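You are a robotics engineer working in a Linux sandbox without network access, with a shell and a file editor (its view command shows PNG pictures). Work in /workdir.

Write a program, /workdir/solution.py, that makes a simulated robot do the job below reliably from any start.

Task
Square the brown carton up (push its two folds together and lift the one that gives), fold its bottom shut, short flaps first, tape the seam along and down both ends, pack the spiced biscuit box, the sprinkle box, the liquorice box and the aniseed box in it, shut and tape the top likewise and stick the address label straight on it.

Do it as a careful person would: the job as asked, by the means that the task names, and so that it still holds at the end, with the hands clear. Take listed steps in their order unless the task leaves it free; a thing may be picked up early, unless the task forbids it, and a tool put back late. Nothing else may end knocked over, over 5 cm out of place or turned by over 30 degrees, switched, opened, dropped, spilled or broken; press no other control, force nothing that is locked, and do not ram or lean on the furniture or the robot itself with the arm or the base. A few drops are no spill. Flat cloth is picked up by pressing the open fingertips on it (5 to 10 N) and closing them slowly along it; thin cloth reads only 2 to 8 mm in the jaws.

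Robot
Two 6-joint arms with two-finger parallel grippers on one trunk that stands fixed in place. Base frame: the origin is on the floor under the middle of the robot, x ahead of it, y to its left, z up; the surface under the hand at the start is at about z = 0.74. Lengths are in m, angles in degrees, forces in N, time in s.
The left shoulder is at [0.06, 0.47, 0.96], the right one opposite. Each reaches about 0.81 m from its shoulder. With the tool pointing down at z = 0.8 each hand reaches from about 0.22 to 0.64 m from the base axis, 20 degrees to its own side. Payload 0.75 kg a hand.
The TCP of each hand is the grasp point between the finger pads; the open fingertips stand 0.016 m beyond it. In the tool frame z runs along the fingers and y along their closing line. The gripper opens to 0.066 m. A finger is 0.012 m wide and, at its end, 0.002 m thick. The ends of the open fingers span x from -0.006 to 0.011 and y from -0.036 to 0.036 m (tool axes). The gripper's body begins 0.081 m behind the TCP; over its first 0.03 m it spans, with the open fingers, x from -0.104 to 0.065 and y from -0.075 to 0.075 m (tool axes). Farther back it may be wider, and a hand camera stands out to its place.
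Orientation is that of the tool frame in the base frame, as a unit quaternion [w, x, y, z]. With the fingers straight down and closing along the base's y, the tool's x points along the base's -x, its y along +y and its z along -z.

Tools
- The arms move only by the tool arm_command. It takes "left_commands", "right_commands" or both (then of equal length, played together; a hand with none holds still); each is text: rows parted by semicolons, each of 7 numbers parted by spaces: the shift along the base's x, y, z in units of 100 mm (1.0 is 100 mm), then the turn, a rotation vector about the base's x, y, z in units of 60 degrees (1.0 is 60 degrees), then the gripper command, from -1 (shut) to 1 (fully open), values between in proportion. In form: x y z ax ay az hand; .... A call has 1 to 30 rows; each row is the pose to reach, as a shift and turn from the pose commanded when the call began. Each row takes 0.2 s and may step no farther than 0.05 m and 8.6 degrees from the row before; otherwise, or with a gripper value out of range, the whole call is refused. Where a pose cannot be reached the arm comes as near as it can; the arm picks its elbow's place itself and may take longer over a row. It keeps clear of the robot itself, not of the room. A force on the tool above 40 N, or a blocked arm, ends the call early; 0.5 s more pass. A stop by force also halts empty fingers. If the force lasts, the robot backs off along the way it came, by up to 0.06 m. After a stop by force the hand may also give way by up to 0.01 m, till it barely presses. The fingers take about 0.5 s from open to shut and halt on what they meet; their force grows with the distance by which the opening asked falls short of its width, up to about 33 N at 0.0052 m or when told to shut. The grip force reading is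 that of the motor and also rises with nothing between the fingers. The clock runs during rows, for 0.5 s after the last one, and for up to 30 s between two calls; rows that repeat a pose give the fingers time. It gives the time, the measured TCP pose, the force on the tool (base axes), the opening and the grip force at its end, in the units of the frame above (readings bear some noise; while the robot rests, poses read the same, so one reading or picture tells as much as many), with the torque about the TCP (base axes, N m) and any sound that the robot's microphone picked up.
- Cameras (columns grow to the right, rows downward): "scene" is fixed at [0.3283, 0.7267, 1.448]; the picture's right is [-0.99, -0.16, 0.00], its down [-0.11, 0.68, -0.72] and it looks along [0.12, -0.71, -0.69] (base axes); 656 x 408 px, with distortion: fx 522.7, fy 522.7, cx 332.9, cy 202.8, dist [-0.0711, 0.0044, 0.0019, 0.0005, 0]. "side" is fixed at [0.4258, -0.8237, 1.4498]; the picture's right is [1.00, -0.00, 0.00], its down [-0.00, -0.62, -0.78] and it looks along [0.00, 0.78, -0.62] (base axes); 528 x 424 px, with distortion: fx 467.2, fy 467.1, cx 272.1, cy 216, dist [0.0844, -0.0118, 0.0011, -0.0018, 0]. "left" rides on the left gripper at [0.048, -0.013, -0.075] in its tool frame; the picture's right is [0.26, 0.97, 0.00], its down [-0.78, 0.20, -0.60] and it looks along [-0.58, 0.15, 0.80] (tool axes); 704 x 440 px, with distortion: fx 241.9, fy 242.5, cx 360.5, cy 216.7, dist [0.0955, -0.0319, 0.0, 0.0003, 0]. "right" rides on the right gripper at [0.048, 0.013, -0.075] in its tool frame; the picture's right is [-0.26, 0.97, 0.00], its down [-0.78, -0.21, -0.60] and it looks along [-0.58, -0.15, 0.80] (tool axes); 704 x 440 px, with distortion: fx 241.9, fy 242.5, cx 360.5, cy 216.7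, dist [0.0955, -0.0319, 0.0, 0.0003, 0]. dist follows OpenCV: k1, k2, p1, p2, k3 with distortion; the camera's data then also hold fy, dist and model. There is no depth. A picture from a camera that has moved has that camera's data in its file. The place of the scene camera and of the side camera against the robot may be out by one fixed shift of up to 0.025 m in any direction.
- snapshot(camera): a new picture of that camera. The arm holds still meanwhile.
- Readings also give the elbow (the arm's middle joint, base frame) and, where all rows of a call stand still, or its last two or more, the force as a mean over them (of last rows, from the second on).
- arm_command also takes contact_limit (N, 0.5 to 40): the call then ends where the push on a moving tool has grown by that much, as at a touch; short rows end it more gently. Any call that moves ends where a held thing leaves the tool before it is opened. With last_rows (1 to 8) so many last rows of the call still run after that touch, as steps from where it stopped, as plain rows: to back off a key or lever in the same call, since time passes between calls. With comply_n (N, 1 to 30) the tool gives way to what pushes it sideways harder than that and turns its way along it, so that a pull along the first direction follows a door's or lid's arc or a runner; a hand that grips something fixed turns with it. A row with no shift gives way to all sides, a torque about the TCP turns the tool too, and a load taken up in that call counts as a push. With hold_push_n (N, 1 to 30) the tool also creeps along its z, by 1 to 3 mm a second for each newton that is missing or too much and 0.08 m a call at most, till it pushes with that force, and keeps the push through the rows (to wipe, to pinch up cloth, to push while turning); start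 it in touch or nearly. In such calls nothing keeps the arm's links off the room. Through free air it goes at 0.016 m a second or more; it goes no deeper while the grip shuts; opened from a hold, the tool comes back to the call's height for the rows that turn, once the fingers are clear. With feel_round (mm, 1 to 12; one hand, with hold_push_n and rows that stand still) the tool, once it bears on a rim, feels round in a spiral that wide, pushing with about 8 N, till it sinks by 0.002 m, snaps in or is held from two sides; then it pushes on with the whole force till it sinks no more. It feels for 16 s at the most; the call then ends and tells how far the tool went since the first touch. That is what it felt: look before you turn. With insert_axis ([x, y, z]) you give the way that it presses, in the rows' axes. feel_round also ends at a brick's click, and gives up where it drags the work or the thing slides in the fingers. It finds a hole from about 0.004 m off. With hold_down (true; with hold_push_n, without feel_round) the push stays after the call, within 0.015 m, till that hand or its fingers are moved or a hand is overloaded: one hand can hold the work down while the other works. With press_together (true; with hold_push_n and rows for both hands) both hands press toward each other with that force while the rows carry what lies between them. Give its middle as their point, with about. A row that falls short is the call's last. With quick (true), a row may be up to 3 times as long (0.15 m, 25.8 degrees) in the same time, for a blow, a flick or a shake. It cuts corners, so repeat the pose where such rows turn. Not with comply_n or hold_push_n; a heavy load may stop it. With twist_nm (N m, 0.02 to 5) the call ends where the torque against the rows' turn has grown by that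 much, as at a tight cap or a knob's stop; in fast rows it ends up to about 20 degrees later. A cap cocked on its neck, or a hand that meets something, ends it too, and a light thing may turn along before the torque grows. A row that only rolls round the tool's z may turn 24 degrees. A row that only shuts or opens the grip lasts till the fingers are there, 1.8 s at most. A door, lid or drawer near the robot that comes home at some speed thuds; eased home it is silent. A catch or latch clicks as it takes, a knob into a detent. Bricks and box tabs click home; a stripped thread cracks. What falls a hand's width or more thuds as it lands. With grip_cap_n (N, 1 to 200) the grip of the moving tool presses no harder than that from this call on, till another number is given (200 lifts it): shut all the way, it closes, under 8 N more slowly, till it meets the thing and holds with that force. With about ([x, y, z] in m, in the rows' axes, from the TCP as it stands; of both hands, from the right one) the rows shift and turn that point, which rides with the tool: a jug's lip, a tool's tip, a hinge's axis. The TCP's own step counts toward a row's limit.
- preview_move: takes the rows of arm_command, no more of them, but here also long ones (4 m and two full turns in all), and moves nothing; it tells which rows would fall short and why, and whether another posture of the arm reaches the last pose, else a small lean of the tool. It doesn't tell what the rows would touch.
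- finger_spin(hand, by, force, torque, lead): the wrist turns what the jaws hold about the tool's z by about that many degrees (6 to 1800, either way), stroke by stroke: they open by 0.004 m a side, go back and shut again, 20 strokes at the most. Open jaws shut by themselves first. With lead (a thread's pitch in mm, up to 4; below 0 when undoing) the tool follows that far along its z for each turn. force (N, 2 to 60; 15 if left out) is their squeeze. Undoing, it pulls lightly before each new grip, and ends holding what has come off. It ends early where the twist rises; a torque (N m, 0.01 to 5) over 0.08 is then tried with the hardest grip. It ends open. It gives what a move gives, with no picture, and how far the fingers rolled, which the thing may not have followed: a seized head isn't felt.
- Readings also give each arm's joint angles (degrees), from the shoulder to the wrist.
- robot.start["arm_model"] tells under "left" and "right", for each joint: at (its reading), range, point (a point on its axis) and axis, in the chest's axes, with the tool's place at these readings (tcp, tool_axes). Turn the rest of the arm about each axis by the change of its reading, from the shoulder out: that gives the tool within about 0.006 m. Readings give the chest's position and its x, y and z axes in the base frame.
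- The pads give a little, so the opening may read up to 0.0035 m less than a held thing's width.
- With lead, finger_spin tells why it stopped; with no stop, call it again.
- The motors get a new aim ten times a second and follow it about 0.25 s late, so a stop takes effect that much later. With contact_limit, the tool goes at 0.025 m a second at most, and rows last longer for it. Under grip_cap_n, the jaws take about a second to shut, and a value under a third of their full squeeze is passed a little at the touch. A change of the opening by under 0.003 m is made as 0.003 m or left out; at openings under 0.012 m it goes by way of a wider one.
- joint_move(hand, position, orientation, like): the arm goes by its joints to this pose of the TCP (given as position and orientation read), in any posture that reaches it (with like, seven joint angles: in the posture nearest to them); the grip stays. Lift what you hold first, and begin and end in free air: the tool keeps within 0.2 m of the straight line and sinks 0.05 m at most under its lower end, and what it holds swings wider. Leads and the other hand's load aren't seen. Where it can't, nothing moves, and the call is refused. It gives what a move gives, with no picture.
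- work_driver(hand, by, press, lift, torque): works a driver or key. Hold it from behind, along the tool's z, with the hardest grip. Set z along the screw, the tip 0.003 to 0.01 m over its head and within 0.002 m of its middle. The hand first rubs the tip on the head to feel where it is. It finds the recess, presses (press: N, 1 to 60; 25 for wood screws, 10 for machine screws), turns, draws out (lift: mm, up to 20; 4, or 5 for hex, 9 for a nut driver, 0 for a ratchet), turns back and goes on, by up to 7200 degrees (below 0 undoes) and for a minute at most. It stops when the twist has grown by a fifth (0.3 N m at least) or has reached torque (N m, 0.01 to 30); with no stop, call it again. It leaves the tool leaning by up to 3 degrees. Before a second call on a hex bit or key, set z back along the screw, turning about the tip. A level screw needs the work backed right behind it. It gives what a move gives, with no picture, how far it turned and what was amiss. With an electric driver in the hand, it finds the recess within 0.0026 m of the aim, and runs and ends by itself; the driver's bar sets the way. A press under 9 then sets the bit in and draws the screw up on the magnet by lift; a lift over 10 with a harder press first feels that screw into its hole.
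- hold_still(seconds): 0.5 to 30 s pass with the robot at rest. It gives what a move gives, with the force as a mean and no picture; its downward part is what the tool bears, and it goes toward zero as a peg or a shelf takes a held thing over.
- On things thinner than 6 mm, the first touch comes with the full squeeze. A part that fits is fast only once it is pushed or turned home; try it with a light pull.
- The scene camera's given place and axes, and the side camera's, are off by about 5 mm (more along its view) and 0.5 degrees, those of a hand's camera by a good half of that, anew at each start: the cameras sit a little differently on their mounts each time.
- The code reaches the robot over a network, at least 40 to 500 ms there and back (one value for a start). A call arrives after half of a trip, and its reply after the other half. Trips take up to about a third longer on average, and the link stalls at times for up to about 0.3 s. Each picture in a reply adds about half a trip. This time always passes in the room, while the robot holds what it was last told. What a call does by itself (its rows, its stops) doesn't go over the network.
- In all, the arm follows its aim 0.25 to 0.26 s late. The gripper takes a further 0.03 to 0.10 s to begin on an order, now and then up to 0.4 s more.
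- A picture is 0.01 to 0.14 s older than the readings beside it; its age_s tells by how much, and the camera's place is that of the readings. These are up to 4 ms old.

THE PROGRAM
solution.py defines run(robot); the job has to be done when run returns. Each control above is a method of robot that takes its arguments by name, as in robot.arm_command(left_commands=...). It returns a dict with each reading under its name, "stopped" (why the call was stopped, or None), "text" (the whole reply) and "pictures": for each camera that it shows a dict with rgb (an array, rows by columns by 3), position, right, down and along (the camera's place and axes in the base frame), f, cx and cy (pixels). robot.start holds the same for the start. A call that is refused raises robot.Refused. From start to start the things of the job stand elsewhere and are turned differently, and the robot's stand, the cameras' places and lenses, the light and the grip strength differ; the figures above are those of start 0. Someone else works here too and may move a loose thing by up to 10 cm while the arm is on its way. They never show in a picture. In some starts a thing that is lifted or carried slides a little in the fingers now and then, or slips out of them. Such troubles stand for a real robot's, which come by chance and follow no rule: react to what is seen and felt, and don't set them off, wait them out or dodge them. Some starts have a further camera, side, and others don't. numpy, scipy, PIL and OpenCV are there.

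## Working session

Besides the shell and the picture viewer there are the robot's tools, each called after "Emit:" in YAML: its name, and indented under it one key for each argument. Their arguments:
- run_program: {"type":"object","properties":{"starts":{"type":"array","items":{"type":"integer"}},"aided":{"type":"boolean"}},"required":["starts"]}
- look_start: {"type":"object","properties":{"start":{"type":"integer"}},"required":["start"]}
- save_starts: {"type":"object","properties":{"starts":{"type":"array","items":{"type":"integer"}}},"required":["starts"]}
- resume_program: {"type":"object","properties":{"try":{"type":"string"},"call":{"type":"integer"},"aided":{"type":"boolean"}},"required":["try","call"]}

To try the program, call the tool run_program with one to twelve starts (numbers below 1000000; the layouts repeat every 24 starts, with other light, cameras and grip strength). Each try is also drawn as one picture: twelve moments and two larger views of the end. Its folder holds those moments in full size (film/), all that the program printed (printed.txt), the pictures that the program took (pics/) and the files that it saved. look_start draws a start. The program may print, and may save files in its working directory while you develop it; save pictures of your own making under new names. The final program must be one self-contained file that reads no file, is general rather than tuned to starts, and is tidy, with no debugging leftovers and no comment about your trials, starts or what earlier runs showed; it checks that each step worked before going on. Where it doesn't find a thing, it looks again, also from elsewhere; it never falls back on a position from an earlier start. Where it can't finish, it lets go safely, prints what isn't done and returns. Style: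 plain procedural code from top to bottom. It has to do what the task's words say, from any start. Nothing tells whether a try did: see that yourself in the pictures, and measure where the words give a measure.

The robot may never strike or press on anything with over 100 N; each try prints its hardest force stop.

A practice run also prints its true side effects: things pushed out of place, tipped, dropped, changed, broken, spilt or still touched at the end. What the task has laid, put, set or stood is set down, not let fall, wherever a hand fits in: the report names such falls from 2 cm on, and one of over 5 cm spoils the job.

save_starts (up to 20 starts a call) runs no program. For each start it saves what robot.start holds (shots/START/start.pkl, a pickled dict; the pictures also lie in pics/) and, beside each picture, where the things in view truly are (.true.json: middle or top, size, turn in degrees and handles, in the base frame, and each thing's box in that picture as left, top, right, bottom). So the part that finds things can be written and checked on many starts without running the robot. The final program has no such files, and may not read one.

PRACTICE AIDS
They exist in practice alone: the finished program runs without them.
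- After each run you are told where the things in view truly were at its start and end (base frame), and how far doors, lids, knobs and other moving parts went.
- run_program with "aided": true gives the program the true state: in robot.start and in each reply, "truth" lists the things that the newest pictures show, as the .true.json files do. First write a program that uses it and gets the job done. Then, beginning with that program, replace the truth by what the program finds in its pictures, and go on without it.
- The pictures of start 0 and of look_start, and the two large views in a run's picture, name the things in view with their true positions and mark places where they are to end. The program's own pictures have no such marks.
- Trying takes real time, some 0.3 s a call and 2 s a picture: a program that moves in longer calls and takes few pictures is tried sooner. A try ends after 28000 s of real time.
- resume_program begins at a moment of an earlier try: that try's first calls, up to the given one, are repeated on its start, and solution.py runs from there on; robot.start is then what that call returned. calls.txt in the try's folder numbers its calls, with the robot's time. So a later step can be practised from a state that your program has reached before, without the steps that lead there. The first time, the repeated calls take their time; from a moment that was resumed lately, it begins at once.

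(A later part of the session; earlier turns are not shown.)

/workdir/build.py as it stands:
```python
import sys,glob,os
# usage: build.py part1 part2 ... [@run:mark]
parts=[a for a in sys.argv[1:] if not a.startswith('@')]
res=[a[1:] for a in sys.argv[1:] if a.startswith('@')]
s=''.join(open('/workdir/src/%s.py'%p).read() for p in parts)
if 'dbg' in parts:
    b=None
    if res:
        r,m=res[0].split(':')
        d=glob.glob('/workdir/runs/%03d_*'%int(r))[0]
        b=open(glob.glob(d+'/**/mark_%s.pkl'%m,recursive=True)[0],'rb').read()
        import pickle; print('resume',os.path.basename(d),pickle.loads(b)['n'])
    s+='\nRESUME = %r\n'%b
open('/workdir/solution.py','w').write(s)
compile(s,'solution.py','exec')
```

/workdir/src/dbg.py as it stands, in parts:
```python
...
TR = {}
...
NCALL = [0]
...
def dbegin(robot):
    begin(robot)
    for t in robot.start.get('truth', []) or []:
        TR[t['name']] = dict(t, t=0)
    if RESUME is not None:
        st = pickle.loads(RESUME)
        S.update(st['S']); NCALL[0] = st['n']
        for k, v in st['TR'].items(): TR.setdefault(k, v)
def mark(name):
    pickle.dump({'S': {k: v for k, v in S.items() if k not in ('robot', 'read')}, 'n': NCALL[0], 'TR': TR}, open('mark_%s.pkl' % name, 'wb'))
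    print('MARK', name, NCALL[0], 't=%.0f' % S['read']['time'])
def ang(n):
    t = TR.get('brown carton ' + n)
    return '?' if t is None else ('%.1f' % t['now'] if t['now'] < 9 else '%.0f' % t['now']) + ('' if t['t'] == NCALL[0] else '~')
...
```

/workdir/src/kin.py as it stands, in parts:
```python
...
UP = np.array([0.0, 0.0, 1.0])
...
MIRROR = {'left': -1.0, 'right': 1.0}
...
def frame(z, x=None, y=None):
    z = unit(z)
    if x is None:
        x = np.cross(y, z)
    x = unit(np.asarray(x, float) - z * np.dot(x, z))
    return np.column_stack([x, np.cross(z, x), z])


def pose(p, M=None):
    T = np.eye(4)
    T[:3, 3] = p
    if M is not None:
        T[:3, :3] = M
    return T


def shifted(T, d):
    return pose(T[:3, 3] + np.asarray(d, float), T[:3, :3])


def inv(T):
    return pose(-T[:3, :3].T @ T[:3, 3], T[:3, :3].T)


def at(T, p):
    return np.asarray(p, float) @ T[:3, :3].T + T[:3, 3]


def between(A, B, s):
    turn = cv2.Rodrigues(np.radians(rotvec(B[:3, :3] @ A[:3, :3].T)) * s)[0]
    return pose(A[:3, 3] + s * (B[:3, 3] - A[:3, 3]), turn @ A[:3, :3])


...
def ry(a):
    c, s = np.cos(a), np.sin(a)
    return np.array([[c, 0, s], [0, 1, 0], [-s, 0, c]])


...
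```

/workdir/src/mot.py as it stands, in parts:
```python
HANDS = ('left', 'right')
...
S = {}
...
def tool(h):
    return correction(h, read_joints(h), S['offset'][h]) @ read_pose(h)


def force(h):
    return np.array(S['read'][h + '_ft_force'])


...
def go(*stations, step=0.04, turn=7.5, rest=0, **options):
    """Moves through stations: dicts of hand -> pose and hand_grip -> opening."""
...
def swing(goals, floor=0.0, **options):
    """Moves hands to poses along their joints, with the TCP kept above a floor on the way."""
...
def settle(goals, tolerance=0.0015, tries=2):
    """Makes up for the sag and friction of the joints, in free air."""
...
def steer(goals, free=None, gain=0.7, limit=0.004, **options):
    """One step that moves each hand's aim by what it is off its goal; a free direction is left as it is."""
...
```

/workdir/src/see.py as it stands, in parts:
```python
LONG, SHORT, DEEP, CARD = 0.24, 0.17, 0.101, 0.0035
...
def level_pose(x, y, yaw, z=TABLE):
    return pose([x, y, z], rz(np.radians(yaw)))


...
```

View /workdir/v/a.png

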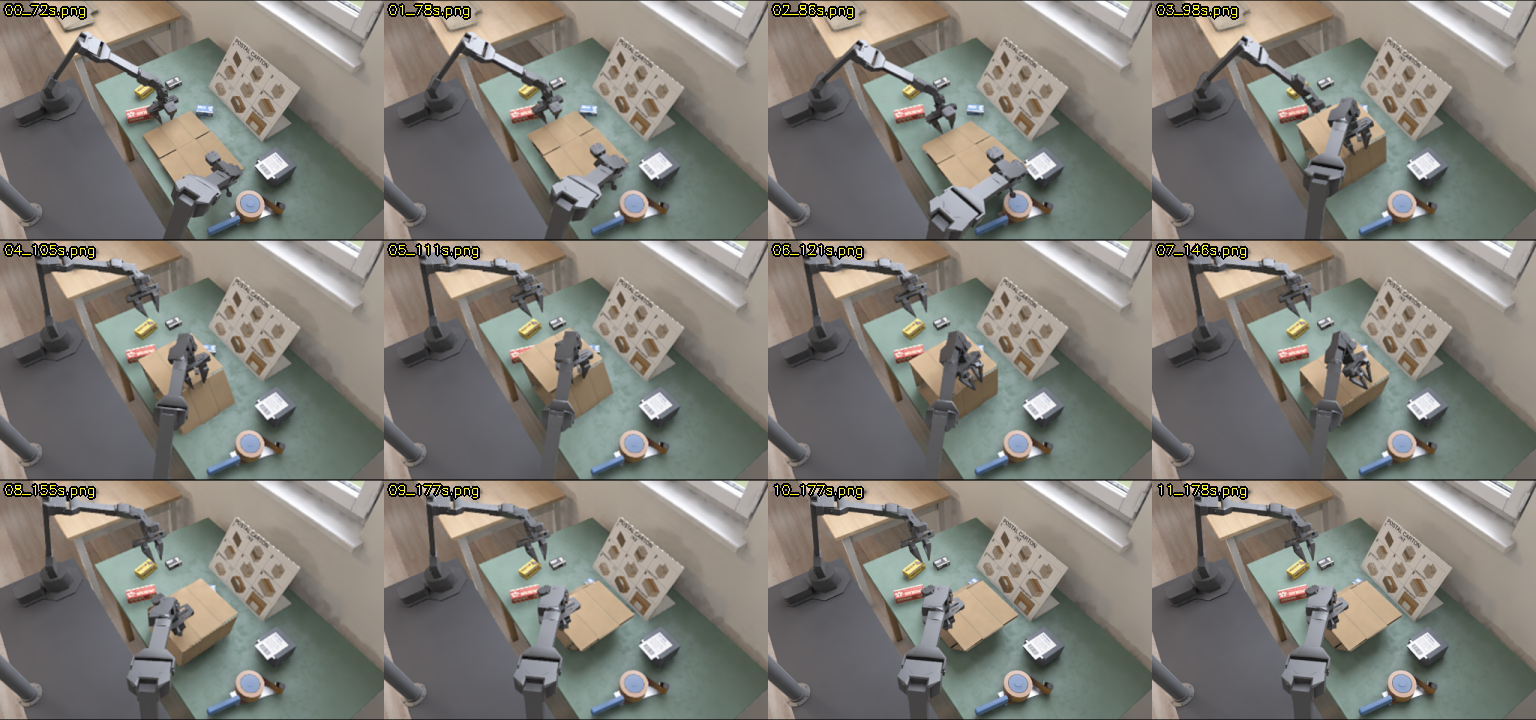

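```bash
cd /workdir && cat > src/sq.py <<'E'


TIP = np.array([-0.003, 0, 0.016])


def pusher(h, y, z, lean):
    """A hand leaning outward with the sides of its fingertips at (y, z) of the lying carton."""
    a = np.radians(lean)
    M = frame([0, MIRROR[h] * np.sin(a), -np.cos(a)], x=[0, -MIRROR[h], 0])
    return pose(np.array([0, y, z]) - M @ TIP, M)


def on_arc(C, angle, squeeze=0.003, down=0.0):
    """Both hands on the two folds while the short walls stand at an angle."""
    t = np.radians(angle)
    left, right = np.interp(angle, [25, 60, 100], [15, 32, 53]), np.interp(angle, [55, 100, 135, 150], [15, -22, -24, -15])
    face, past = np.radians(22 - right), np.interp(angle, [5, 60], [0.006, 0.012])
    y = -LONG / 2 - SHORT * np.cos(t) - 0.003 * np.sin(t) - past * np.sin(face) + squeeze
    z = 0.006 + SHORT * np.sin(t) - past * np.cos(face) - down
    return {'left': C @ pusher('left', LONG / 2 + CARD * np.sin(t) - squeeze, 0.011 * np.sin(np.radians(left)), left),
            'right': C @ pusher('right', y, z, right)}


def push_folds(C):
    """Pushes the folds together and lifts the upper one. True once the carton has opened."""
    across, inward = C[:3, 1], {'left': -1, 'right': 1}
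    start = {'left': C @ pusher('left', LONG / 2 + 0.01, 0.007, 15), 'right': C @ pusher('right', -LONG / 2 - SHORT - 0.01, 0.009, 15)}
    swing({h: shifted(T, 0.1 * UP) for h, T in start.items()}, floor=0.9)
    go(dict(start, left_grip=0.05, right_grip=0.05), step=0.015)
    settle(start, 0.001, 3)
    lift, push, want, flat = 0.0, 0.0, 14.0, None
    for _ in range(50):
        tips = {h: at(inv(C), at(tool(h), TIP)) for h in HANDS}
        span = np.linalg.norm((tips['left'] - tips['right'])[1:])
        if span < LONG + SHORT - 0.008 and lift < 0.03:
            return False
        if push > 8 and flat is None:
            flat = span
        if lift > 0.06 and span < flat - 0.009:
            return True
        if push > 4 and lift < 0.012 or push > want - 3 and lift < 0.085:
            lift += 0.003 if lift < 0.012 else 0.008
        if push > want - 3:
            want = min(want + 0.8, 25)
        goals = {'left': C @ pusher('left', 0, 0.0028, 15), 'right': C @ pusher('right', 0, 0.005 + lift, 15)}
        station = steer(goals, free=across, limit=0.002 if lift < 0.013 else 0.01)
        station['left'][2, 3] = np.clip(station['left'][2, 3], S['aim']['left'][2, 3] - 0.002 * (force('left')[2] < 10),
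                                        S['aim']['left'][2, 3] + 0.002)
        back = np.clip(tips['left'][1] - LONG / 2, -0.002, 0.002) * (flat is not None)
        advance = np.clip((want - push) / 1500, -0.001, 0.0025 if lift < 0.013 else 0.004)
        if not go({h: shifted(T, across * (inward[h] * advance - back)) for h, T in station.items()}, rest=1):
            return False
        push = min(force('left') @ across, -force('right') @ across)
        show('%.0f %.1f' % (lift * 1000, span * 1000), 1)
    return False


def pinch(h, B, along, tilt=0.0, gap=0.0):
    """Open fingertips on the middle of an end wall of the carton B, their line along a direction in it."""
    inward = MIRROR[h] * B[:3, 1]
    M = frame(inward, x=np.cross(along, B[:3, 1]))
    M = M @ ry(np.radians(tilt))
    return pose(B[:3, 3] - inward * (LONG / 2 + CARD + gap) - M @ [0.0025, 0, 0.016 + 0.005 * abs(np.sin(np.radians(tilt)))], M)
E
cat >> src/dbg.py <<'E'
HIST=[]
def show(n,quiet=0):
    C=S['C'];c=TR['brown carton']
    s=' '.join([str(n),*['%s %s F%s'%(h[0],(at(inv(C),at(tool(h),[-0.003,0,0.016]))*1000).round().astype(int),force(h).round().astype(int)) for h in HANDS],'w',ang('left wall'),str(c['tilt']),str(c['centre']),str(c['yaw'])])
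    HIST.append(s)
    if not quiet: print(s)
    else: open('hist.txt','w').write('\n'.join(HIST))
E
cat > src/e3.py <<'E'
def run(robot):
    dbegin(robot)
    C=S['C']
    print(push_folds(C));show('open')
    go(on_arc(C,36,0.008),on_arc(C,45,0.005),on_arc(C,55,0.005),step=0.008);show(55)
    D=level_pose(0.35,-0.095,0)
    go(*[on_arc(between(C,D,s),55,0.005) for s in (0.33,0.66,1)],step=0.012,turn=3)
    C=S['C']=D;show('slid')
    go(*[on_arc(C,a) for a in range(60,101,8)],step=0.008);show(100)
    go({'right':on_arc(C,103,0.003,0.005)['right']},step=0.004,rest=2)
    go({'left':shifted(S['aim']['left'],[0,0.03,0.005]),'step':0.005},{'left':shifted(S['aim']['left'],[0,0.11,0.15])},{'left':shifted(S['aim']['left'],[0,0.25,0.25])});show('out')
    for a in (120,132,142):
        go(*[{'right':on_arc(C,b,0.0,0.003)['right']} for b in (a-6,a)],step=0.008,rest=2);show(a)
    go(*[{'right':on_arc(C,b,0.0,0.0)['right']} for b in range(135,75,-8)],step=0.008)
    go({'right':shifted(S['aim']['right'],[0,-0.04,0.06])});show('free')
    mark('square')
E
python3 build.py kin cam mot see dbg start sq e3 @19:cal
```

```text
resume 019_start18 27
```

Emit:
resume_program:
  try: "019_start18"
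  call: 27
  aided: true

```text
start 18: the program ran to its end; ended at 125 s after 47 calls; force stops 0; side effects: none; picture: runs/034_start18/film.png
truly, at the start (base frame, m): brown carton middle [0.45, 0.035, 0.742], turned -90.0 degrees; spiced biscuit box middle [0.371, 0.256, 0.76], turned 163.0 degrees; brown carton inside top [0.405, 0.035, 0.828], turned -90.0 degrees; sprinkle box middle [0.468, 0.392, 0.76], turned 17.0 degrees; liquorice box middle [0.609, 0.355, 0.755], turned 0.0 degrees; aniseed box middle [0.637, 0.107, 0.756], turned -41.0 degrees; address label middle [0.665, -0.32, 0.815], turned -90.0 degrees; brown carton front bottom flap middle [0.356, 0.035, 0.742], turned to 0.0 degrees (shut 90.0, open 0.0); brown carton back bottom flap middle [0.356, -0.135, 0.752], turned to 0.0 degrees (shut 90.0, open 0.0); brown carton left bottom flap middle [0.36, 0.07, 0.749], turned to 0.0 degrees (shut 90.0, open 0.0); brown carton right bottom flap middle [0.36, -0.17, 0.745], turned to -0.0 degrees (shut 90.0, open 0.0); brown carton back wall middle [0.45, -0.135, 0.752], turned to 178.0 degrees (shut 90.0, open 0.0); brown carton left wall middle [0.45, 0.07, 0.749], turned to 2.0 degrees (shut 90.0, open 0.0); brown carton right wall middle [0.45, -0.17, 0.745], turned to 2.0 degrees (shut 90.0, open 0.0); brown carton left top flap middle [0.54, 0.07, 0.749], turned to 0.0 degrees (shut 90.0, open 0.0); brown carton front top flap middle [0.544, 0.035, 0.742], turned to 0.0 degrees (shut 90.0, open 0.0)
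truly, at the end (base frame, m): brown carton middle [0.429, -0.041, 0.742], turned -74.0 degrees; spiced biscuit box middle [0.371, 0.264, 0.76], turned 170.0 degrees; brown carton inside top [0.386, -0.053, 0.828], turned -74.0 degrees; sprinkle box middle [0.468, 0.392, 0.76], turned 17.0 degrees; liquorice box middle [0.609, 0.355, 0.755], turned 0.0 degrees; aniseed box middle [0.641, 0.107, 0.756], turned -43.0 degrees; address label middle [0.665, -0.32, 0.815], turned -90.0 degrees; blue tape gun middle [0.459, -0.393, 0.769], turned -10.0 degrees; brown carton back bottom flap middle [0.384, -0.23, 0.753], turned to 0.0 degrees (shut 90.0, open 0.0); brown carton back wall middle [0.474, -0.204, 0.753], turned to 177.6 degrees (shut 90.0, open 0.0); brown carton back top flap middle [0.565, -0.179, 0.753], turned to 0.0 degrees (shut 90.0, open 0.0); brown carton front bottom flap middle [0.338, -0.066, 0.742], turned to 0.3 degrees (shut 90.0, open 0.0); label feeder middle [0.691, -0.32, 0.777], turned -90.0 degrees; brown carton left bottom flap middle [0.333, -0.031, 0.749], turned to 0.0 degrees (shut 90.0, open 0.0); brown carton left wall middle [0.419, -0.007, 0.749], turned to 2.4 degrees (shut 90.0, open 0.0); brown carton front top flap middle [0.519, -0.016, 0.742], turned to 0.0 degrees (shut 90.0, open 0.0)
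truly, parts that move: brown carton front bottom flap turns from 90 (shut) to 0 (open) degrees: 0 at the start, 0 to 0.4 on the way, 0.3 at the end; brown carton back bottom flap turns from 90 (shut) to 0 (open) degrees: 0 at the start, 0 to 0 on the way, 0 at the end; brown carton left bottom flap turns from 90 (shut) to 0 (open) degrees: 0 at the start, 0 to 0 on the way, 0 at the end; brown carton right bottom flap turns from 90 (shut) to 0 (open) degrees: -0 at the start, -0 to 0.2 on the way, 0.1 at the end; brown carton back wall turns from 90 (shut) to 0 (open) degrees: 178 at the start, 153.6 to 178 on the way, 177.6 at the end; brown carton left wall turns from 90 (shut) to 0 (open) degrees: 2 at the start, 2 to 26.4 on the way, 2.4 at the end; brown carton right wall turns from 90 (shut) to 0 (open) degrees: 2 at the start, 2 to 26.4 on the way, 2.4 at the end; brown carton left top flap turns from 90 (shut) to 0 (open) degrees: 0 at the start, 0 to 0 on the way, 0 at the end
True
open l [  3 119   4] F[-10  16  15] r [   2 -275   73] F[ -6 -13   5] w 26 0 [0.455, 0.034, 0.742] -91.0
55 l [ 27 157  15] F[ 3 -4  0] r [  17 -265  120] F[-1 -2 -2] w 2.1 0 [0.458, 0.04, 0.742] -91.0
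slid l [ 28 162  13] F[-1  2  1] r [  20 -263  125] F[ 4  2 -1] w 2.3 0 [0.429, -0.04, 0.742] -74.0
100 l [ 27 161  21] F[ 1 -1  0] r [  19 -146  157] F[-4 -4  0] w 2.4 0 [0.429, -0.041, 0.742] -74.0
out l [ 28 413 268] F[ 0  0 -4] r [  19 -137  151] F[-4 -4  1] w 2.4~ 0 [0.429, -0.041, 0.742] -74.0
120 l [ 27 413 270] F[ 0 -1 -3] r [ 18 -93 136] F[-3 -6  0] w 2.4 0 [0.429, -0.041, 0.742] -74.0
132 l [ 28 413 270] F[ 1 -1 -2] r [ 18 -65 115] F[-4 -6  0] w 2.4 0 [0.429, -0.041, 0.742] -74.0
142 l [ 28 413 270] F[ 1 -1 -3] r [ 17 -44  90] F[-3 -3  2] w 2.4 0 [0.429, -0.041, 0.742] -74.0
free l [ 29 413 272] F[ 0  1 -1] r [  18 -247  212] F[-1  1 -2] w 2.4~ 0 [0.429, -0.041, 0.742] -74.0
MARK square 74 t=125
```

```bash
cd /workdir && cut -c1-90 runs/034_start18/hist.txt; sed -n 30,34p runs/034_start18/calls.txt | cut -c1-400
```

```text
0 430.6 l [  2 126   7] F[-5  4  2] r [   2 -297   10] F[-4 -2  2] w 2.0 0 [0.45, 0.035, 0
0 422.8 l [  0 123   5] F[-4  3  3] r [   2 -293    9] F[-1  0  2] w 2.0 0 [0.45, 0.035, 0
0 416.6 l [  2 123   5] F[-5  5  7] r [  -1 -292    5] F[-5 -1  2] w 2.0 0 [0.45, 0.035, 0
0 415.1 l [  2 121   5] F[-5  7  5] r [   0 -291    5] F[-5 -2  1] w 2.0 0 [0.45, 0.035, 0
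0 412.1 l [  3 121   4] F[-8  8  7] r [   0 -289    6] F[-3 -2  2] w 2.0 0 [0.45, 0.036, 0
0 410.7 l [  3 120   5] F[-4  8  9] r [   1 -291    4] F[-4 -5  2] w 2.0 0 [0.45, 0.035, 0
3 410.1 l [  4 119   4] F[-4  8  9] r [   1 -291    3] F[ 3 -3 -1] w 2.0 0 [0.45, 0.035, 0
3 409.7 l [  4 119   4] F[-4  9 10] r [   1 -291    4] F[ 5 -4 -4] w 2.0 0 [0.451, 0.035, 
6 409.7 l [  4 118   5] F[-4 11 11] r [   0 -292    3] F[ 4 -6 -4] w 2.0 0 [0.451, 0.034, 
9 410.1 l [  4 118   5] F[-2 10 10] r [   0 -292    5] F[ 4 -6 -4] w 2.0 0 [0.451, 0.034, 
12 409.9 l [  4 118   5] F[-2 11 12] r [   0 -292    6] F[ 4 -8 -4] w 2.0 0 [0.451, 0.034,
12 410.0 l [  4 118   4] F[-3 13 12] r [   1 -292    8] F[ 2 -9 -4] w 2.0 1 [0.451, 0.034,
12 409.8 l [  3 118   4] F[ 3 10 12] r [   2 -292   10] F[  1 -11  -4] w 2.0 1 [0.453, 0.0
12 409.7 l [  3 118   4] F[ 5 11 12] r [   2 -291   12] F[ -1 -13  -4] w 2.0 1 [0.453, 0.0
12 409.7 l [  2 119   5] F[ 4 10 11] r [   3 -291   14] F[  0 -14  -3] w 5.5 0 [0.454, 0.0
12 409.5 l [  1 119   4] F[ 5 11 11] r [   3 -290   15] F[  2 -14  -3] w 6.0 0 [0.454, 0.0
12 409.3 l [  1 119   5] F[-2 15 10] r [   2 -290   17] F[  0 -16  -4] w 6.5 0 [0.453, 0.0
20 409.1 l [  0 120   4] F[-2 15 12] r [   3 -288   23] F[  4 -15  -4] w 8.7 0 [0.453, 0.0
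28 408.6 l [  0 120   5] F[-5 18 12] r [   2 -287   31] F[  4 -14  -2] w 12 0 [0.453, 0.03
36 407.9 l [  0 120   4] F[-5 17 14] r [   1 -285   40] F[  1 -16  -3] w 15 0 [0.453, 0.03
44 406.9 l [  0 120   4] F[-4 17 16] r [   1 -284   46] F[  2 -14  -2] w 17 0 [0.453, 0.03
52 405.9 l [  0 120   4] F[-6 21 18] r [   1 -281   56] F[  2 -13  -1] w 20 0 [0.453, 0.03
52 404.3 l [  0 120   4] F[-12  26  22] r [   2 -280   59] F[ -2 -16   2] w 21 0 [0.453, 0
60 403.8 l [  1 120   4] F[-11  25  22] r [   2 -279   61] F[  2 -15   1] w 22 0 [0.453, 0
60 402.9 l [  1 120   4] F[-13  30  24] r [   2 -278   65] F[  1 -17   2] w 24 0 [0.453, 0
68 402.0 l [  0 120   5] F[0 2 5] r [   1 -282   65] F[-1 -3 -2] w 16 3 [0.453, 0.035, 0.7
68 406.1 l [  1 120   5] F[-2  5  3] r [   2 -281   69] F[ 5 -2 -3] w 16 4 [0.454, 0.035, 
68 405.9 l [  2 120   4] F[-5 10  7] r [   2 -281   71] F[ 2 -4 -3] w 16 4 [0.454, 0.035, 
68 405.7 l [  2 119   5] F[-7 10  8] r [   5 -279   74] F[ 5 -4 -3] w 19 3 [0.455, 0.035, 
68 404.2 l [  3 119   5] F[-13  16  15] r [   3 -277   74] F[ 2 -6  1] w 23 2 [0.455, 0.03
68 402.2 l [  3 119   4] F[-12  16  15] r [   0 -276   73] F[ -3 -10   2] w 26 0 [0.454, 0
68 400.9 l [  3 119   4] F[-10  16  15] r [   2 -275   73] F[ -6 -13   5] w 26 0 [0.455, 0
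30 49.4 s arm_command
31 50.6 s arm_command
32 51.8 s arm_command
33 53.0 s arm_command
34 54.1 s arm_command
```

```bash
cd /workdir && cat > src/e4.py <<'E'
_c2=call
def call(name,**a):
    r=_c2(name,**a)
    if NCALL[0] in (55,56,57): print(NCALL[0],r['text'][:330],[k for k in r if not k.startswith(('left','right'))])
    return r
def run(robot):
    dbegin(robot)
    push_folds(S['C'])
E
python3 build.py kin cam mot see dbg start sq e4 @19:cal
```

```text
resume 019_start18 27
```

Emit:
resume_program:
  try: "019_start18"
  call: 27
  aided: true

```text
start 18: the program ran to its end; ended at 89 s after 36 calls; force stops 0; side effects: none; picture: runs/035_start18/film.png
truly, at the start (base frame, m): brown carton middle [0.45, 0.035, 0.742], turned -90.0 degrees; spiced biscuit box middle [0.371, 0.256, 0.76], turned 163.0 degrees; brown carton inside top [0.405, 0.035, 0.828], turned -90.0 degrees; sprinkle box middle [0.468, 0.392, 0.76], turned 17.0 degrees; liquorice box middle [0.609, 0.355, 0.755], turned 0.0 degrees; aniseed box middle [0.637, 0.107, 0.756], turned -41.0 degrees; address label middle [0.665, -0.32, 0.815], turned -90.0 degrees; brown carton front bottom flap middle [0.356, 0.035, 0.742], turned to 0.0 degrees (shut 90.0, open 0.0); brown carton back bottom flap middle [0.356, -0.135, 0.752], turned to 0.0 degrees (shut 90.0, open 0.0); brown carton left bottom flap middle [0.36, 0.07, 0.749], turned to 0.0 degrees (shut 90.0, open 0.0); brown carton right bottom flap middle [0.36, -0.17, 0.745], turned to -0.0 degrees (shut 90.0, open 0.0); brown carton back wall middle [0.45, -0.135, 0.752], turned to 178.0 degrees (shut 90.0, open 0.0); brown carton left wall middle [0.45, 0.07, 0.749], turned to 2.0 degrees (shut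 90.0, open 0.0); brown carton right wall middle [0.45, -0.17, 0.745], turned to 2.0 degrees (shut 90.0, open 0.0); brown carton left top flap middle [0.54, 0.07, 0.749], turned to 0.0 degrees (shut 90.0, open 0.0); brown carton front top flap middle [0.544, 0.035, 0.742], turned to 0.0 degrees (shut 90.0, open 0.0)
truly, at the end (base frame, m): brown carton middle [0.456, 0.034, 0.743], turned -90.0 degrees; spiced biscuit box middle [0.371, 0.256, 0.76], turned 163.0 degrees; brown carton inside top [0.411, 0.033, 0.83], turned -90.0 degrees; sprinkle box middle [0.468, 0.392, 0.76], turned 17.0 degrees; liquorice box middle [0.609, 0.355, 0.755], turned 0.0 degrees; aniseed box middle [0.637, 0.107, 0.756], turned -41.0 degrees; address label middle [0.665, -0.32, 0.815], turned -90.0 degrees; brown carton left wall middle [0.456, 0.069, 0.75], turned to 2.0 degrees (shut 90.0, open 0.0); brown carton left bottom flap middle [0.366, 0.069, 0.75], turned to 0.1 degrees (shut 90.0, open 0.0); brown carton right wall middle [0.455, -0.171, 0.744], turned to 2.0 degrees (shut 90.0, open 0.0); brown carton left top flap middle [0.546, 0.069, 0.75], turned to 0.1 degrees (shut 90.0, open 0.0); brown carton back wall middle [0.455, -0.136, 0.751], turned to 178.0 degrees (shut 90.0, open 0.0); brown carton front bottom flap middle [0.362, 0.034, 0.743], turned to 0.2 degrees (shut 90.0, open 0.0); brown carton right bottom flap middle [0.365, -0.171, 0.744], turned to 0.1 degrees (shut 90.0, open 0.0); brown carton right top flap middle [0.545, -0.171, 0.744], turned to 0.1 degrees (shut 90.0, open 0.0); brown carton front top flap middle [0.549, 0.034, 0.743], turned to 0.0 degrees (shut 90.0, open 0.0)
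truly, parts that move: brown carton front bottom flap turns from 90 (shut) to 0 (open) degrees: 0 at the start, 0 to 0.4 on the way, 0.2 at the end; brown carton back bottom flap turns from 90 (shut) to 0 (open) degrees: 0 at the start, 0 to 0 on the way, 0 at the end; brown carton left bottom flap turns from 90 (shut) to 0 (open) degrees: 0 at the start, 0 to 0.1 on the way, 0.1 at the end; brown carton right bottom flap turns from 90 (shut) to 0 (open) degrees: -0 at the start, -0 to 0.1 on the way, 0.1 at the end; brown carton back wall turns from 90 (shut) to 0 (open) degrees: 178 at the start, 166.9 to 178 on the way, 178 at the end; brown carton left wall turns from 90 (shut) to 0 (open) degrees: 2 at the start, 2 to 13.1 on the way, 2 at the end; brown carton right wall turns from 90 (shut) to 0 (open) degrees: 2 at the start, 2 to 13.1 on the way, 2 at the end; brown carton left top flap turns from 90 (shut) to 0 (open) degrees: 0 at the start, 0 to 0.1 on the way, 0.1 at the end
55 time: 79.1
left_position: [0.4474, 0.1586, 0.755]
left_orientation: [0.089, 0.728, 0.676, -0.072]
left_ft_force: [-0.3, 16.5, 15.1]
left_ft_torque: [0.2, -0.09, -0.04]
left_grip_width: 0.05
left_finger_force: 0.8
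left_joint angles: [34.7, 41.0, 0.0, 90.1, 15.4, 41.6, -70.5]
left_elbow: [0.2588, 0.3319, 1.1468]
right_position: [0 ['stopped', 'text', 'time', 'chest position', 'chest axes', 'truth', 'pictures']
56 time: 80.3
left_position: [0.4474, 0.1586, 0.755]
left_orientation: [0.089, 0.728, 0.676, -0.071]
left_ft_force: [-1.2, 18.4, 14.1]
left_ft_torque: [0.17, -0.05, -0.07]
left_grip_width: 0.05
left_finger_force: 0.8
left_joint angles: [34.7, 41.0, 0.0, 90.1, 15.3, 41.6, -70.5]
left_elbow: [0.2588, 0.3319, 1.1468]
right_position: [ ['stopped', 'text', 'time', 'chest position', 'chest axes', 'truth', 'pictures']
57 time: 81.7
left_position: [0.4474, 0.1586, 0.755]
left_orientation: [0.089, 0.729, 0.675, -0.071]
left_ft_force: [2.5, 17.5, 15.7]
left_ft_torque: [0.2, 0.26, -0.2]
left_grip_width: 0.05
left_finger_force: 0.4
left_joint angles: [34.8, 41.0, 0.0, 90.1, 15.3, 41.6, -70.5]
left_elbow: [0.2588, 0.3319, 1.1468]
right_position: [0.44 ['stopped', 'text', 'time', 'chest position', 'chest axes', 'truth', 'pictures']
  STOP 63 stopped in row 2 (right hand): the arm was blocked (hand on something outside); the commanded pose is now the measured one
```

```bash
cd /workdir && tail -14 runs/035_start18/hist.txt | cut -c1-90
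```

```text
28 409.9 l [  1 119   4] F[ 4 12 14] r [   1 -289   30] F[  0 -16  -2] w 2.0 4 [0.455, 0.0
28 409.4 l [  1 119   4] F[-4 17 13] r [   1 -289   31] F[  1 -16  -4] w 2.0 4 [0.455, 0.0
36 409.3 l [  1 119   4] F[ 2 13 12] r [   2 -288   39] F[  1 -15  -3] w 2.0 5 [0.455, 0.0
36 409.4 l [  1 120   4] F[ 0 14 11] r [   2 -288   42] F[  2 -18  -1] w 2.1 5 [0.455, 0.0
44 409.4 l [  1 119   4] F[-3 16 14] r [   3 -288   46] F[  2 -18  -2] w 2.1 6 [0.455, 0.0
52 409.4 l [  1 119   4] F[-2 18 15] r [   3 -287   56] F[  2 -17  -2] w 2.1 7 [0.455, 0.0
60 409.4 l [  1 119   4] F[ 0 16 15] r [   1 -286   62] F[  0 -18  -2] w 2.1 8 [0.454, 0.0
68 409.5 l [  1 119   4] F[-1 18 14] r [   1 -285   69] F[  0 -20  -1] w 2.1 9 [0.455, 0.0
76 409.3 l [  1 119   4] F[ 2 18 16] r [   1 -283   79] F[  2 -19  -2] w 2.1 11 [0.454, 0.
84 409.3 l [  1 120   4] F[ 0 19 18] r [   2 -282   87] F[  2 -20   0] w 2.1 12 [0.455, 0.
92 409.6 l [  1 119   4] F[-3 23 18] r [   2 -280   94] F[  0 -20   1] w 2.1 13 [0.455, 0.
92 409.3 l [  1 119   4] F[-4 24 19] r [   2 -279   98] F[  2 -21   1] w 2.1 13 [0.455, 0.
92 409.2 l [  1 119   4] F[-4 24 20] r [   3 -279  100] F[  1 -24   4] w 2.1 14 [0.455, 0.
92 409.2 l [  1 119   4] F[ 0 22 20] r [   3 -279   99] F[  1 -24   7] w 2.1 14 [0.455, 0.
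```

```bash
cd /workdir && cat > src/e1.py <<'E'

def Z(h,a): return [0,MIRROR[h]*np.sin(np.radians(a)),-np.cos(np.radians(a))]
def stance(h,kind,a,up):
    out=np.array([0,-MIRROR[h],0.]);r=np.radians(a)
    if kind=='-x': return frame(Z(h,a),x=out),np.array([-0.003,0,0.016]),0.011*np.sin(r)+up,0.05
    if kind=='+x': return frame(Z(h,a),x=-out),np.array([0.008,0,0.016]),0.011*np.sin(r)+up,0.05
    return frame(Z(h,a),x=[-1,0,0]),np.array([0.0025,0,0.016]),0.001*np.sin(r)+up,0.0
def run(robot):
    dbegin(robot)
    y0={'left':0.12,'right':-0.29};sg={'left':-1,'right':1}
    last=None;home=S['C'][1,3]
    R0=('-x',15,0.002)
    for L,R in ((('-x',15,0),R0),(('-x',15,0),R0),(('-x',8,0),R0),(('-x',27,0),R0),(('+x',18,0),R0),(('+x',18,0),R0),(('+x',12,0),R0),(('+x',25,0),R0),(('+x',18,0),('-x',0,0.003)),(('+x',18,0),('-x',24,0.004)),(('+x',18,0),('+x',18,0.005)),(('+x',18,0),('+x',18,0.0)),(('+x',18,0),('+x',5,0.003))):
        c=TR['brown carton'];C=level_pose(*c['centre'][:2],c['yaw']+90);Y=C[:3,1]
        st={'left':stance('left',*L),'right':stance('right',*R)}
        def tp(h,y,z):
            M,tip,z0,w=st[h];return C@pose(np.array([0,y,z+z0])-M@tip,M)
        if last is None or last!=(L[0],R[0]):
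            if last: go({h:shifted(S['aim'][h],[0,0,0.15]) for h in HANDS})
            swing({h:tp(h,y0[h]-sg[h]*0.012,0.15) for h in HANDS},floor=0.88)
        last=(L[0],R[0])
        g={'left':tp('left',0.128,0.003),'right':tp('right',-0.298,0.002)}
        go({h:shifted(T,[0,0,0.02]) for h,T in g.items()},dict(g,left_grip=st['left'][3],right_grip=st['right'][3],step=0.006));settle(g,0.001,3)
        def show(n): return '%s %s %s w%s t%s y%.3f'%(n,*['%s %s F%s'%(h[0],(at(inv(C),at(tool(h),st[h][1]))*1000).round().astype(int),force(h).round().astype(int)) for h in HANDS],ang('left wall'),TR['brown carton']['tilt'],TR['brown carton']['centre'][1])
        lift=0;out=[];f=0
        for k in range(30):
            if f>4: lift=min(0.008,lift+0.003)
            s=steer({'left':tp('left',0.12,-0.0005),'right':tp('right',-0.29,lift)},free=Y,limit=0.002)
            fz=force('left')[2]
            if fz>6: s['left'][2,3]=S['aim']['left'][2,3]+(0.0015 if fz>10 else 0)
            yl=at(inv(C),at(tool('left'),st['left'][1]))[1]
            ok=go({'left':shifted(s['left'],-Y*np.clip(yl-0.12,0,0.003)),'right':shifted(s['right'],Y*0.002)},rest=1);out.append(show(k))
            f=-force('right')@Y
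            if TR['brown carton left wall']['now']>4 or not ok or f>24 or max(np.linalg.norm(force(h)) for h in HANDS)>30: break
        print(L,R,'f %.0f'%f,out[-1])
        go({'left':tp('left',0.13,0.004),'right':tp('right',-0.3,0.004)},step=0.006,rest=2)
E
python3 build.py kin cam mot see dbg start e1 @19:cal
```

```text
resume 019_start18 27
```

Emit:
resume_program:
  try: "019_start18"
  call: 27
  aided: true

```text
start 18: the program ran to its end; ended at 509 s after 350 calls; force stops 0; side effects: none; picture: runs/036_start18/film.png
truly, at the start (base frame, m): brown carton middle [0.45, 0.035, 0.742], turned -90.0 degrees; spiced biscuit box middle [0.371, 0.256, 0.76], turned 163.0 degrees; brown carton inside top [0.405, 0.035, 0.828], turned -90.0 degrees; sprinkle box middle [0.468, 0.392, 0.76], turned 17.0 degrees; liquorice box middle [0.609, 0.355, 0.755], turned 0.0 degrees; aniseed box middle [0.637, 0.107, 0.756], turned -41.0 degrees; address label middle [0.665, -0.32, 0.815], turned -90.0 degrees; brown carton front bottom flap middle [0.356, 0.035, 0.742], turned to 0.0 degrees (shut 90.0, open 0.0); brown carton back bottom flap middle [0.356, -0.135, 0.752], turned to 0.0 degrees (shut 90.0, open 0.0); brown carton left bottom flap middle [0.36, 0.07, 0.749], turned to 0.0 degrees (shut 90.0, open 0.0); brown carton right bottom flap middle [0.36, -0.17, 0.745], turned to -0.0 degrees (shut 90.0, open 0.0); brown carton back wall middle [0.45, -0.135, 0.752], turned to 178.0 degrees (shut 90.0, open 0.0); brown carton left wall middle [0.45, 0.07, 0.749], turned to 2.0 degrees (shut 90.0, open 0.0); brown carton right wall middle [0.45, -0.17, 0.745], turned to 2.0 degrees (shut 90.0, open 0.0); brown carton left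 top flap middle [0.54, 0.07, 0.749], turned to 0.0 degrees (shut 90.0, open 0.0); brown carton front top flap middle [0.544, 0.035, 0.742], turned to 0.0 degrees (shut 90.0, open 0.0)
truly, at the end (base frame, m): brown carton middle [0.426, 0.062, 0.742], turned -93.0 degrees; spiced biscuit box middle [0.369, 0.266, 0.76], turned 170.0 degrees; brown carton inside top [0.382, 0.064, 0.828], turned -93.0 degrees; sprinkle box middle [0.468, 0.392, 0.76], turned 17.0 degrees; liquorice box middle [0.609, 0.355, 0.755], turned 0.0 degrees; aniseed box middle [0.637, 0.107, 0.756], turned -41.0 degrees; address label middle [0.665, -0.32, 0.815], turned -90.0 degrees; brown carton left wall middle [0.428, 0.097, 0.749], turned to 2.0 degrees (shut 90.0, open 0.0); brown carton left top flap middle [0.518, 0.093, 0.749], turned to 0.0 degrees (shut 90.0, open 0.0); brown carton left bottom flap middle [0.338, 0.101, 0.749], turned to -0.1 degrees (shut 90.0, open 0.0); brown carton back wall middle [0.419, -0.107, 0.752], turned to 178.0 degrees (shut 90.0, open 0.0); blue tape gun middle [0.459, -0.393, 0.769], turned -10.0 degrees; brown carton front top flap middle [0.52, 0.058, 0.742], turned to 0.3 degrees (shut 90.0, open 0.0); brown carton back top flap middle [0.512, -0.112, 0.751], turned to 0.2 degrees (shut 90.0, open 0.0); brown carton back bottom flap middle [0.325, -0.103, 0.751], turned to 0.2 degrees (shut 90.0, open 0.0); brown carton front bottom flap middle [0.333, 0.067, 0.742], turned to 0.4 degrees (shut 90.0, open 0.0)
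truly, parts that move: brown carton front bottom flap turns from 90 (shut) to 0 (open) degrees: 0 at the start, 0 to 0.4 on the way, 0.4 at the end; brown carton back bottom flap turns from 90 (shut) to 0 (open) degrees: 0 at the start, 0 to 0.2 on the way, 0.2 at the end; brown carton left bottom flap turns from 90 (shut) to 0 (open) degrees: 0 at the start, -0.1 to 0 on the way, -0.1 at the end; brown carton right bottom flap turns from 90 (shut) to 0 (open) degrees: -0 at the start, -0 to -0 on the way, -0 at the end; brown carton back wall turns from 90 (shut) to 0 (open) degrees: 178 at the start, 174.5 to 178 on the way, 178 at the end; brown carton left wall turns from 90 (shut) to 0 (open) degrees: 2 at the start, 2 to 5.5 on the way, 2 at the end; brown carton right wall turns from 90 (shut) to 0 (open) degrees: 2 at the start, 2 to 5.5 on the way, 2 at the end; brown carton left top flap turns from 90 (shut) to 0 (open) degrees: 0 at the start, 0 to 0 on the way, 0 at the end
('-x', 15, 0) ('-x', 15, 0.002) f 21 29 l [  3 122   4] F[ 3 21  9] r [   2 -287   13] F[  0 -21   0] w3.7 t0 y0.038
('-x', 15, 0) ('-x', 15, 0.002) f 15 20 l [  3 122   5] F[ 3 11 10] r [   2 -288   14] F[  0 -15   2] w5.5 t0 y0.042
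('-x', 8, 0) ('-x', 15, 0.002) f 18 29 l [  2 122   3] F[-1 22  8] r [   1 -288   11] F[  6 -18  -3] w2.1 t1 y0.045
('-x', 27, 0) ('-x', 15, 0.002) f 16 21 l [  2 122   7] F[ 4 15  5] r [   2 -286   13] F[ -2 -16   2] w5.5 t0 y0.050
('+x', 18, 0) ('-x', 15, 0.002) f 14 18 l [  3 122   5] F[ 8 16  6] r [   1 -288   13] F[ -1 -14  -4] w5.1 t0 y0.050
('+x', 18, 0) ('-x', 15, 0.002) f 22 22 l [  2 121   5] F[ 5 18 10] r [   1 -290   13] F[ -5 -22  -1] w5.2 t0 y0.050
('+x', 12, 0) ('-x', 15, 0.002) f 21 20 l [  2 122   3] F[ 0 18  9] r [   0 -289   10] F[ -6 -21   2] w4.1 t0 y0.051
('+x', 25, 0) ('-x', 15, 0.002) f 15 17 l [  1 122   6] F[-3 18 12] r [   2 -289   14] F[ -2 -15  -2] w4.1 t0 y0.053
('+x', 18, 0) ('-x', 0, 0.003) f 13 17 l [  1 122   4] F[ 0 12  9] r [   1 -291   12] F[  2 -13   0] w4.4 t0 y0.053
('+x', 18, 0) ('-x', 24, 0.004) f 12 13 l [  1 122   5] F[-2 11  7] r [   1 -288   16] F[ -1 -12  -2] w4.5 t0 y0.056
('+x', 18, 0) ('+x', 18, 0.005) f 12 12 l [  2 122   5] F[-5 12 12] r [   0 -290   14] F[  0 -12  -4] w4.2 t0 y0.057
('+x', 18, 0) ('+x', 18, 0.0) f 26 25 l [  2 122   4] F[ 0 19  9] r [   1 -290   11] F[ -5 -26   2] w2.0 t1 y0.059
('+x', 18, 0) ('+x', 5, 0.003) f 25 24 l [  2 122   5] F[ 2 22  9] r [   1 -291   11] F[ -7 -25   2] w2.5 t0 y0.062
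```

```bash
cd /workdir && python3 - <<'E'
s=open('src/e1.py').read()
i=s.index("    R0=(");j=s.index("        c=TR['brown carton']")
s=s[:i]+'''    RA=('-x',15,0.001);RB=('-x',0,0.004);RC=('+x',20,0.005);RD=('+x',20,0.0035);RE=('+x',20,0.0065);LA=('-x',15,0);LB=('+x',18,0);LC=('+x',26,0)
    for L,R in ((LA,RA),(LA,RB),(LB,RA),(LB,RB),(LC,RA),(LC,RB),(LC,RC),(LC,RD),(LC,RE),(LB,RC),(LB,RD),(LB,RE),(LA,RC),(LA,RD)):
'''+s[j:]
i=s.index("        lift=0;out")
s=s[:i]+'''        lift=0;out=[];f=0;zc=None
        for k in range(40):
            zr=at(inv(C),at(tool('right'),st['right'][1]))[2]
            if f>4 and zc is None: zc=zr
            if zc: lift=min(0.018,lift+0.004)
            s=steer({'left':tp('left',0.12,-0.0005),'right':tp('right',-0.29,lift)},free=Y,limit=0.004)
            fz=force('left')[2]
            s['left'][2,3]=S['aim']['left'][2,3]+(0.0015 if fz>10 else -0.0015 if fz<5 else 0)
            yl=at(inv(C),at(tool('left'),st['left'][1]))[1]
            adv=0 if zc and zr<zc+0.012 and f>6 else 0.0015
            ok=go({'left':shifted(s['left'],-Y*np.clip(yl-0.12,0,0.003)),'right':shifted(s['right'],Y*adv)},rest=1);out.append(show(k))
            f=-force('right')@Y
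            if TR['brown carton left wall']['now']>4 or not ok or f>24 or max(np.linalg.norm(force(h)) for h in HANDS)>30: break
        print(L[:2],R,'zc %.1f f %.0f'%((zc or 0)*1000,f),out[-1][3:-7],TR['brown carton back wall']['centre'][2])
        go({'left':tp('left',0.13,0.004),'right':tp('right',-0.3,0.004)},step=0.006,rest=2)
'''
open('src/e1.py','w').write(s)
E
python3 build.py kin cam mot see dbg start e1 @19:cal
```

```text
resume 019_start18 27
```

Emit:
resume_program:
  try: "019_start18"
  call: 27
  aided: true

```text
start 18: the program ran to its end; ended at 678 s after 484 calls; force stops 0; side effects: none; picture: runs/037_start18/film.png
truly, at the start (base frame, m): brown carton middle [0.45, 0.035, 0.742], turned -90.0 degrees; spiced biscuit box middle [0.371, 0.256, 0.76], turned 163.0 degrees; brown carton inside top [0.405, 0.035, 0.828], turned -90.0 degrees; sprinkle box middle [0.468, 0.392, 0.76], turned 17.0 degrees; liquorice box middle [0.609, 0.355, 0.755], turned 0.0 degrees; aniseed box middle [0.637, 0.107, 0.756], turned -41.0 degrees; address label middle [0.665, -0.32, 0.815], turned -90.0 degrees; brown carton front bottom flap middle [0.356, 0.035, 0.742], turned to 0.0 degrees (shut 90.0, open 0.0); brown carton back bottom flap middle [0.356, -0.135, 0.752], turned to 0.0 degrees (shut 90.0, open 0.0); brown carton left bottom flap middle [0.36, 0.07, 0.749], turned to 0.0 degrees (shut 90.0, open 0.0); brown carton right bottom flap middle [0.36, -0.17, 0.745], turned to -0.0 degrees (shut 90.0, open 0.0); brown carton back wall middle [0.45, -0.135, 0.752], turned to 178.0 degrees (shut 90.0, open 0.0); brown carton left wall middle [0.45, 0.07, 0.749], turned to 2.0 degrees (shut 90.0, open 0.0); brown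 carton right wall middle [0.45, -0.17, 0.745], turned to 2.0 degrees (shut 90.0, open 0.0); brown carton left top flap middle [0.54, 0.07, 0.749], turned to 0.0 degrees (shut 90.0, open 0.0); brown carton front top flap middle [0.544, 0.035, 0.742], turned to 0.0 degrees (shut 90.0, open 0.0)
truly, at the end (base frame, m): brown carton middle [0.413, 0.005, 0.742], turned -92.0 degrees; spiced biscuit box middle [0.371, 0.256, 0.76], turned 163.0 degrees; brown carton inside top [0.368, 0.007, 0.828], turned -92.0 degrees; sprinkle box middle [0.468, 0.392, 0.76], turned 17.0 degrees; liquorice box middle [0.609, 0.355, 0.755], turned 0.0 degrees; aniseed box middle [0.637, 0.107, 0.756], turned -41.0 degrees; address label middle [0.665, -0.32, 0.815], turned -90.0 degrees; brown carton left wall middle [0.414, 0.04, 0.749], turned to 2.0 degrees (shut 90.0, open 0.0); brown carton right wall middle [0.405, -0.2, 0.745], turned to 2.0 degrees (shut 90.0, open 0.0); blue tape gun middle [0.459, -0.393, 0.769], turned -10.0 degrees; brown carton left bottom flap middle [0.324, 0.043, 0.749], turned to 0.1 degrees (shut 90.0, open 0.0); brown carton left top flap middle [0.504, 0.037, 0.748], turned to 0.2 degrees (shut 90.0, open 0.0); brown carton right bottom flap middle [0.315, -0.197, 0.745], turned to -0.1 degrees (shut 90.0, open 0.0); brown carton right top flap middle [0.495, -0.203, 0.745], turned to 0.0 degrees (shut 90.0, open 0.0); brown carton back wall middle [0.406, -0.165, 0.752], turned to 178.0 degrees (shut 90.0, open 0.0); brown carton front bottom flap middle [0.319, 0.008, 0.742], turned to 0.2 degrees (shut 90.0, open 0.0)
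truly, parts that move: brown carton front bottom flap turns from 90 (shut) to 0 (open) degrees: 0 at the start, 0 to 0.3 on the way, 0.2 at the end; brown carton back bottom flap turns from 90 (shut) to 0 (open) degrees: 0 at the start, 0 to 0.4 on the way, 0.4 at the end; brown carton left bottom flap turns from 90 (shut) to 0 (open) degrees: 0 at the start, 0 to 0.2 on the way, 0.1 at the end; brown carton right bottom flap turns from 90 (shut) to 0 (open) degrees: -0 at the start, -0.1 to 0.2 on the way, -0.1 at the end; brown carton back wall turns from 90 (shut) to 0 (open) degrees: 178 at the start, 171.6 to 178 on the way, 178 at the end; brown carton left wall turns from 90 (shut) to 0 (open) degrees: 2 at the start, 2 to 8.4 on the way, 2 at the end; brown carton right wall turns from 90 (shut) to 0 (open) degrees: 2 at the start, 2 to 8.4 on the way, 2 at the end; brown carton left top flap turns from 90 (shut) to 0 (open) degrees: 0 at the start, 0 to 0.2 on the way, 0.2 at the end
('-x', 15) ('-x', 15, 0.001) zc 3.5 f 14 l [  2 122   5] F[ 0 14  7] r [   1 -286   22] F[ -2 -14  -3] w8.4 t0 0.77
('-x', 15) ('-x', 0, 0.004) zc 4.4 f 3 l [  0 119   5] F[ 3  1 10] r [   1 -239   24] F[-5 -3  0] w2.0 t0 0.752
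('+x', 18) ('-x', 15, 0.001) zc 3.5 f 17 l [  1 121   5] F[-2 15  7] r [   1 -288   21] F[  1 -17   0] w8.1 t0 0.769
('+x', 18) ('-x', 0, 0.004) zc 3.8 f 2 l [  1 111   5] F[-1  3 10] r [   0 -237   23] F[-3 -2  1] w2.0 t0 0.752
('+x', 26) ('-x', 15, 0.001) zc 3.0 f 15 l [  3 123   6] F[ 1 13  8] r [   1 -287   21] F[  0 -15   0] w8.4 t0 0.77
('+x', 26) ('-x', 0, 0.004) zc 4.3 f 3 l [  1 118   6] F[-2  4 11] r [   0 -239   22] F[-5 -3  2] w2.0 t0 0.752
('+x', 26) ('+x', 20, 0.005) zc 7.8 f 2 l [ -1 107   6] F[-3  3  9] r [   0 -239   27] F[-4 -2  1] w2.0 t0 0.752
('+x', 26) ('+x', 20, 0.0035) zc 6.4 f 8 l [  1 120   6] F[2 3 8] r [   2 -291   26] F[-2 -8 -3] w4.6 t1 0.767
('+x', 26) ('+x', 20, 0.0065) zc 11.5 f 2 l [  1 117   6] F[0 1 2] r [   0 -238   28] F[-3 -2  2] w2.0 t0 0.752
('+x', 18) ('+x', 20, 0.005) zc 8.2 f 10 l [  2 121   5] F[2 9 9] r [   0 -290   27] F[ -1 -10  -3] w5.2 t1 0.768
('+x', 18) ('+x', 20, 0.0035) zc 7.4 f 9 l [  0 121   5] F[ 0 12  8] r [   0 -291   25] F[ 2 -9 -3] w4.7 t1 0.765
('+x', 18) ('+x', 20, 0.0065) zc 9.7 f 3 l [  0 112   5] F[2 1 7] r [   1 -237   29] F[-4 -2  2] w2.0 t0 0.752
('-x', 15) ('+x', 20, 0.005) zc 8.6 f 9 l [  1 121   4] F[-3 10  9] r [   1 -289   27] F[-2 -9  0] w4.3 t2 0.767
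('-x', 15) ('+x', 20, 0.0035) zc 6.9 f 8 l [  1 121   5] F[3 6 8] r [   0 -289   23] F[ 0 -8 -3] w7.1 t0 0.767
```

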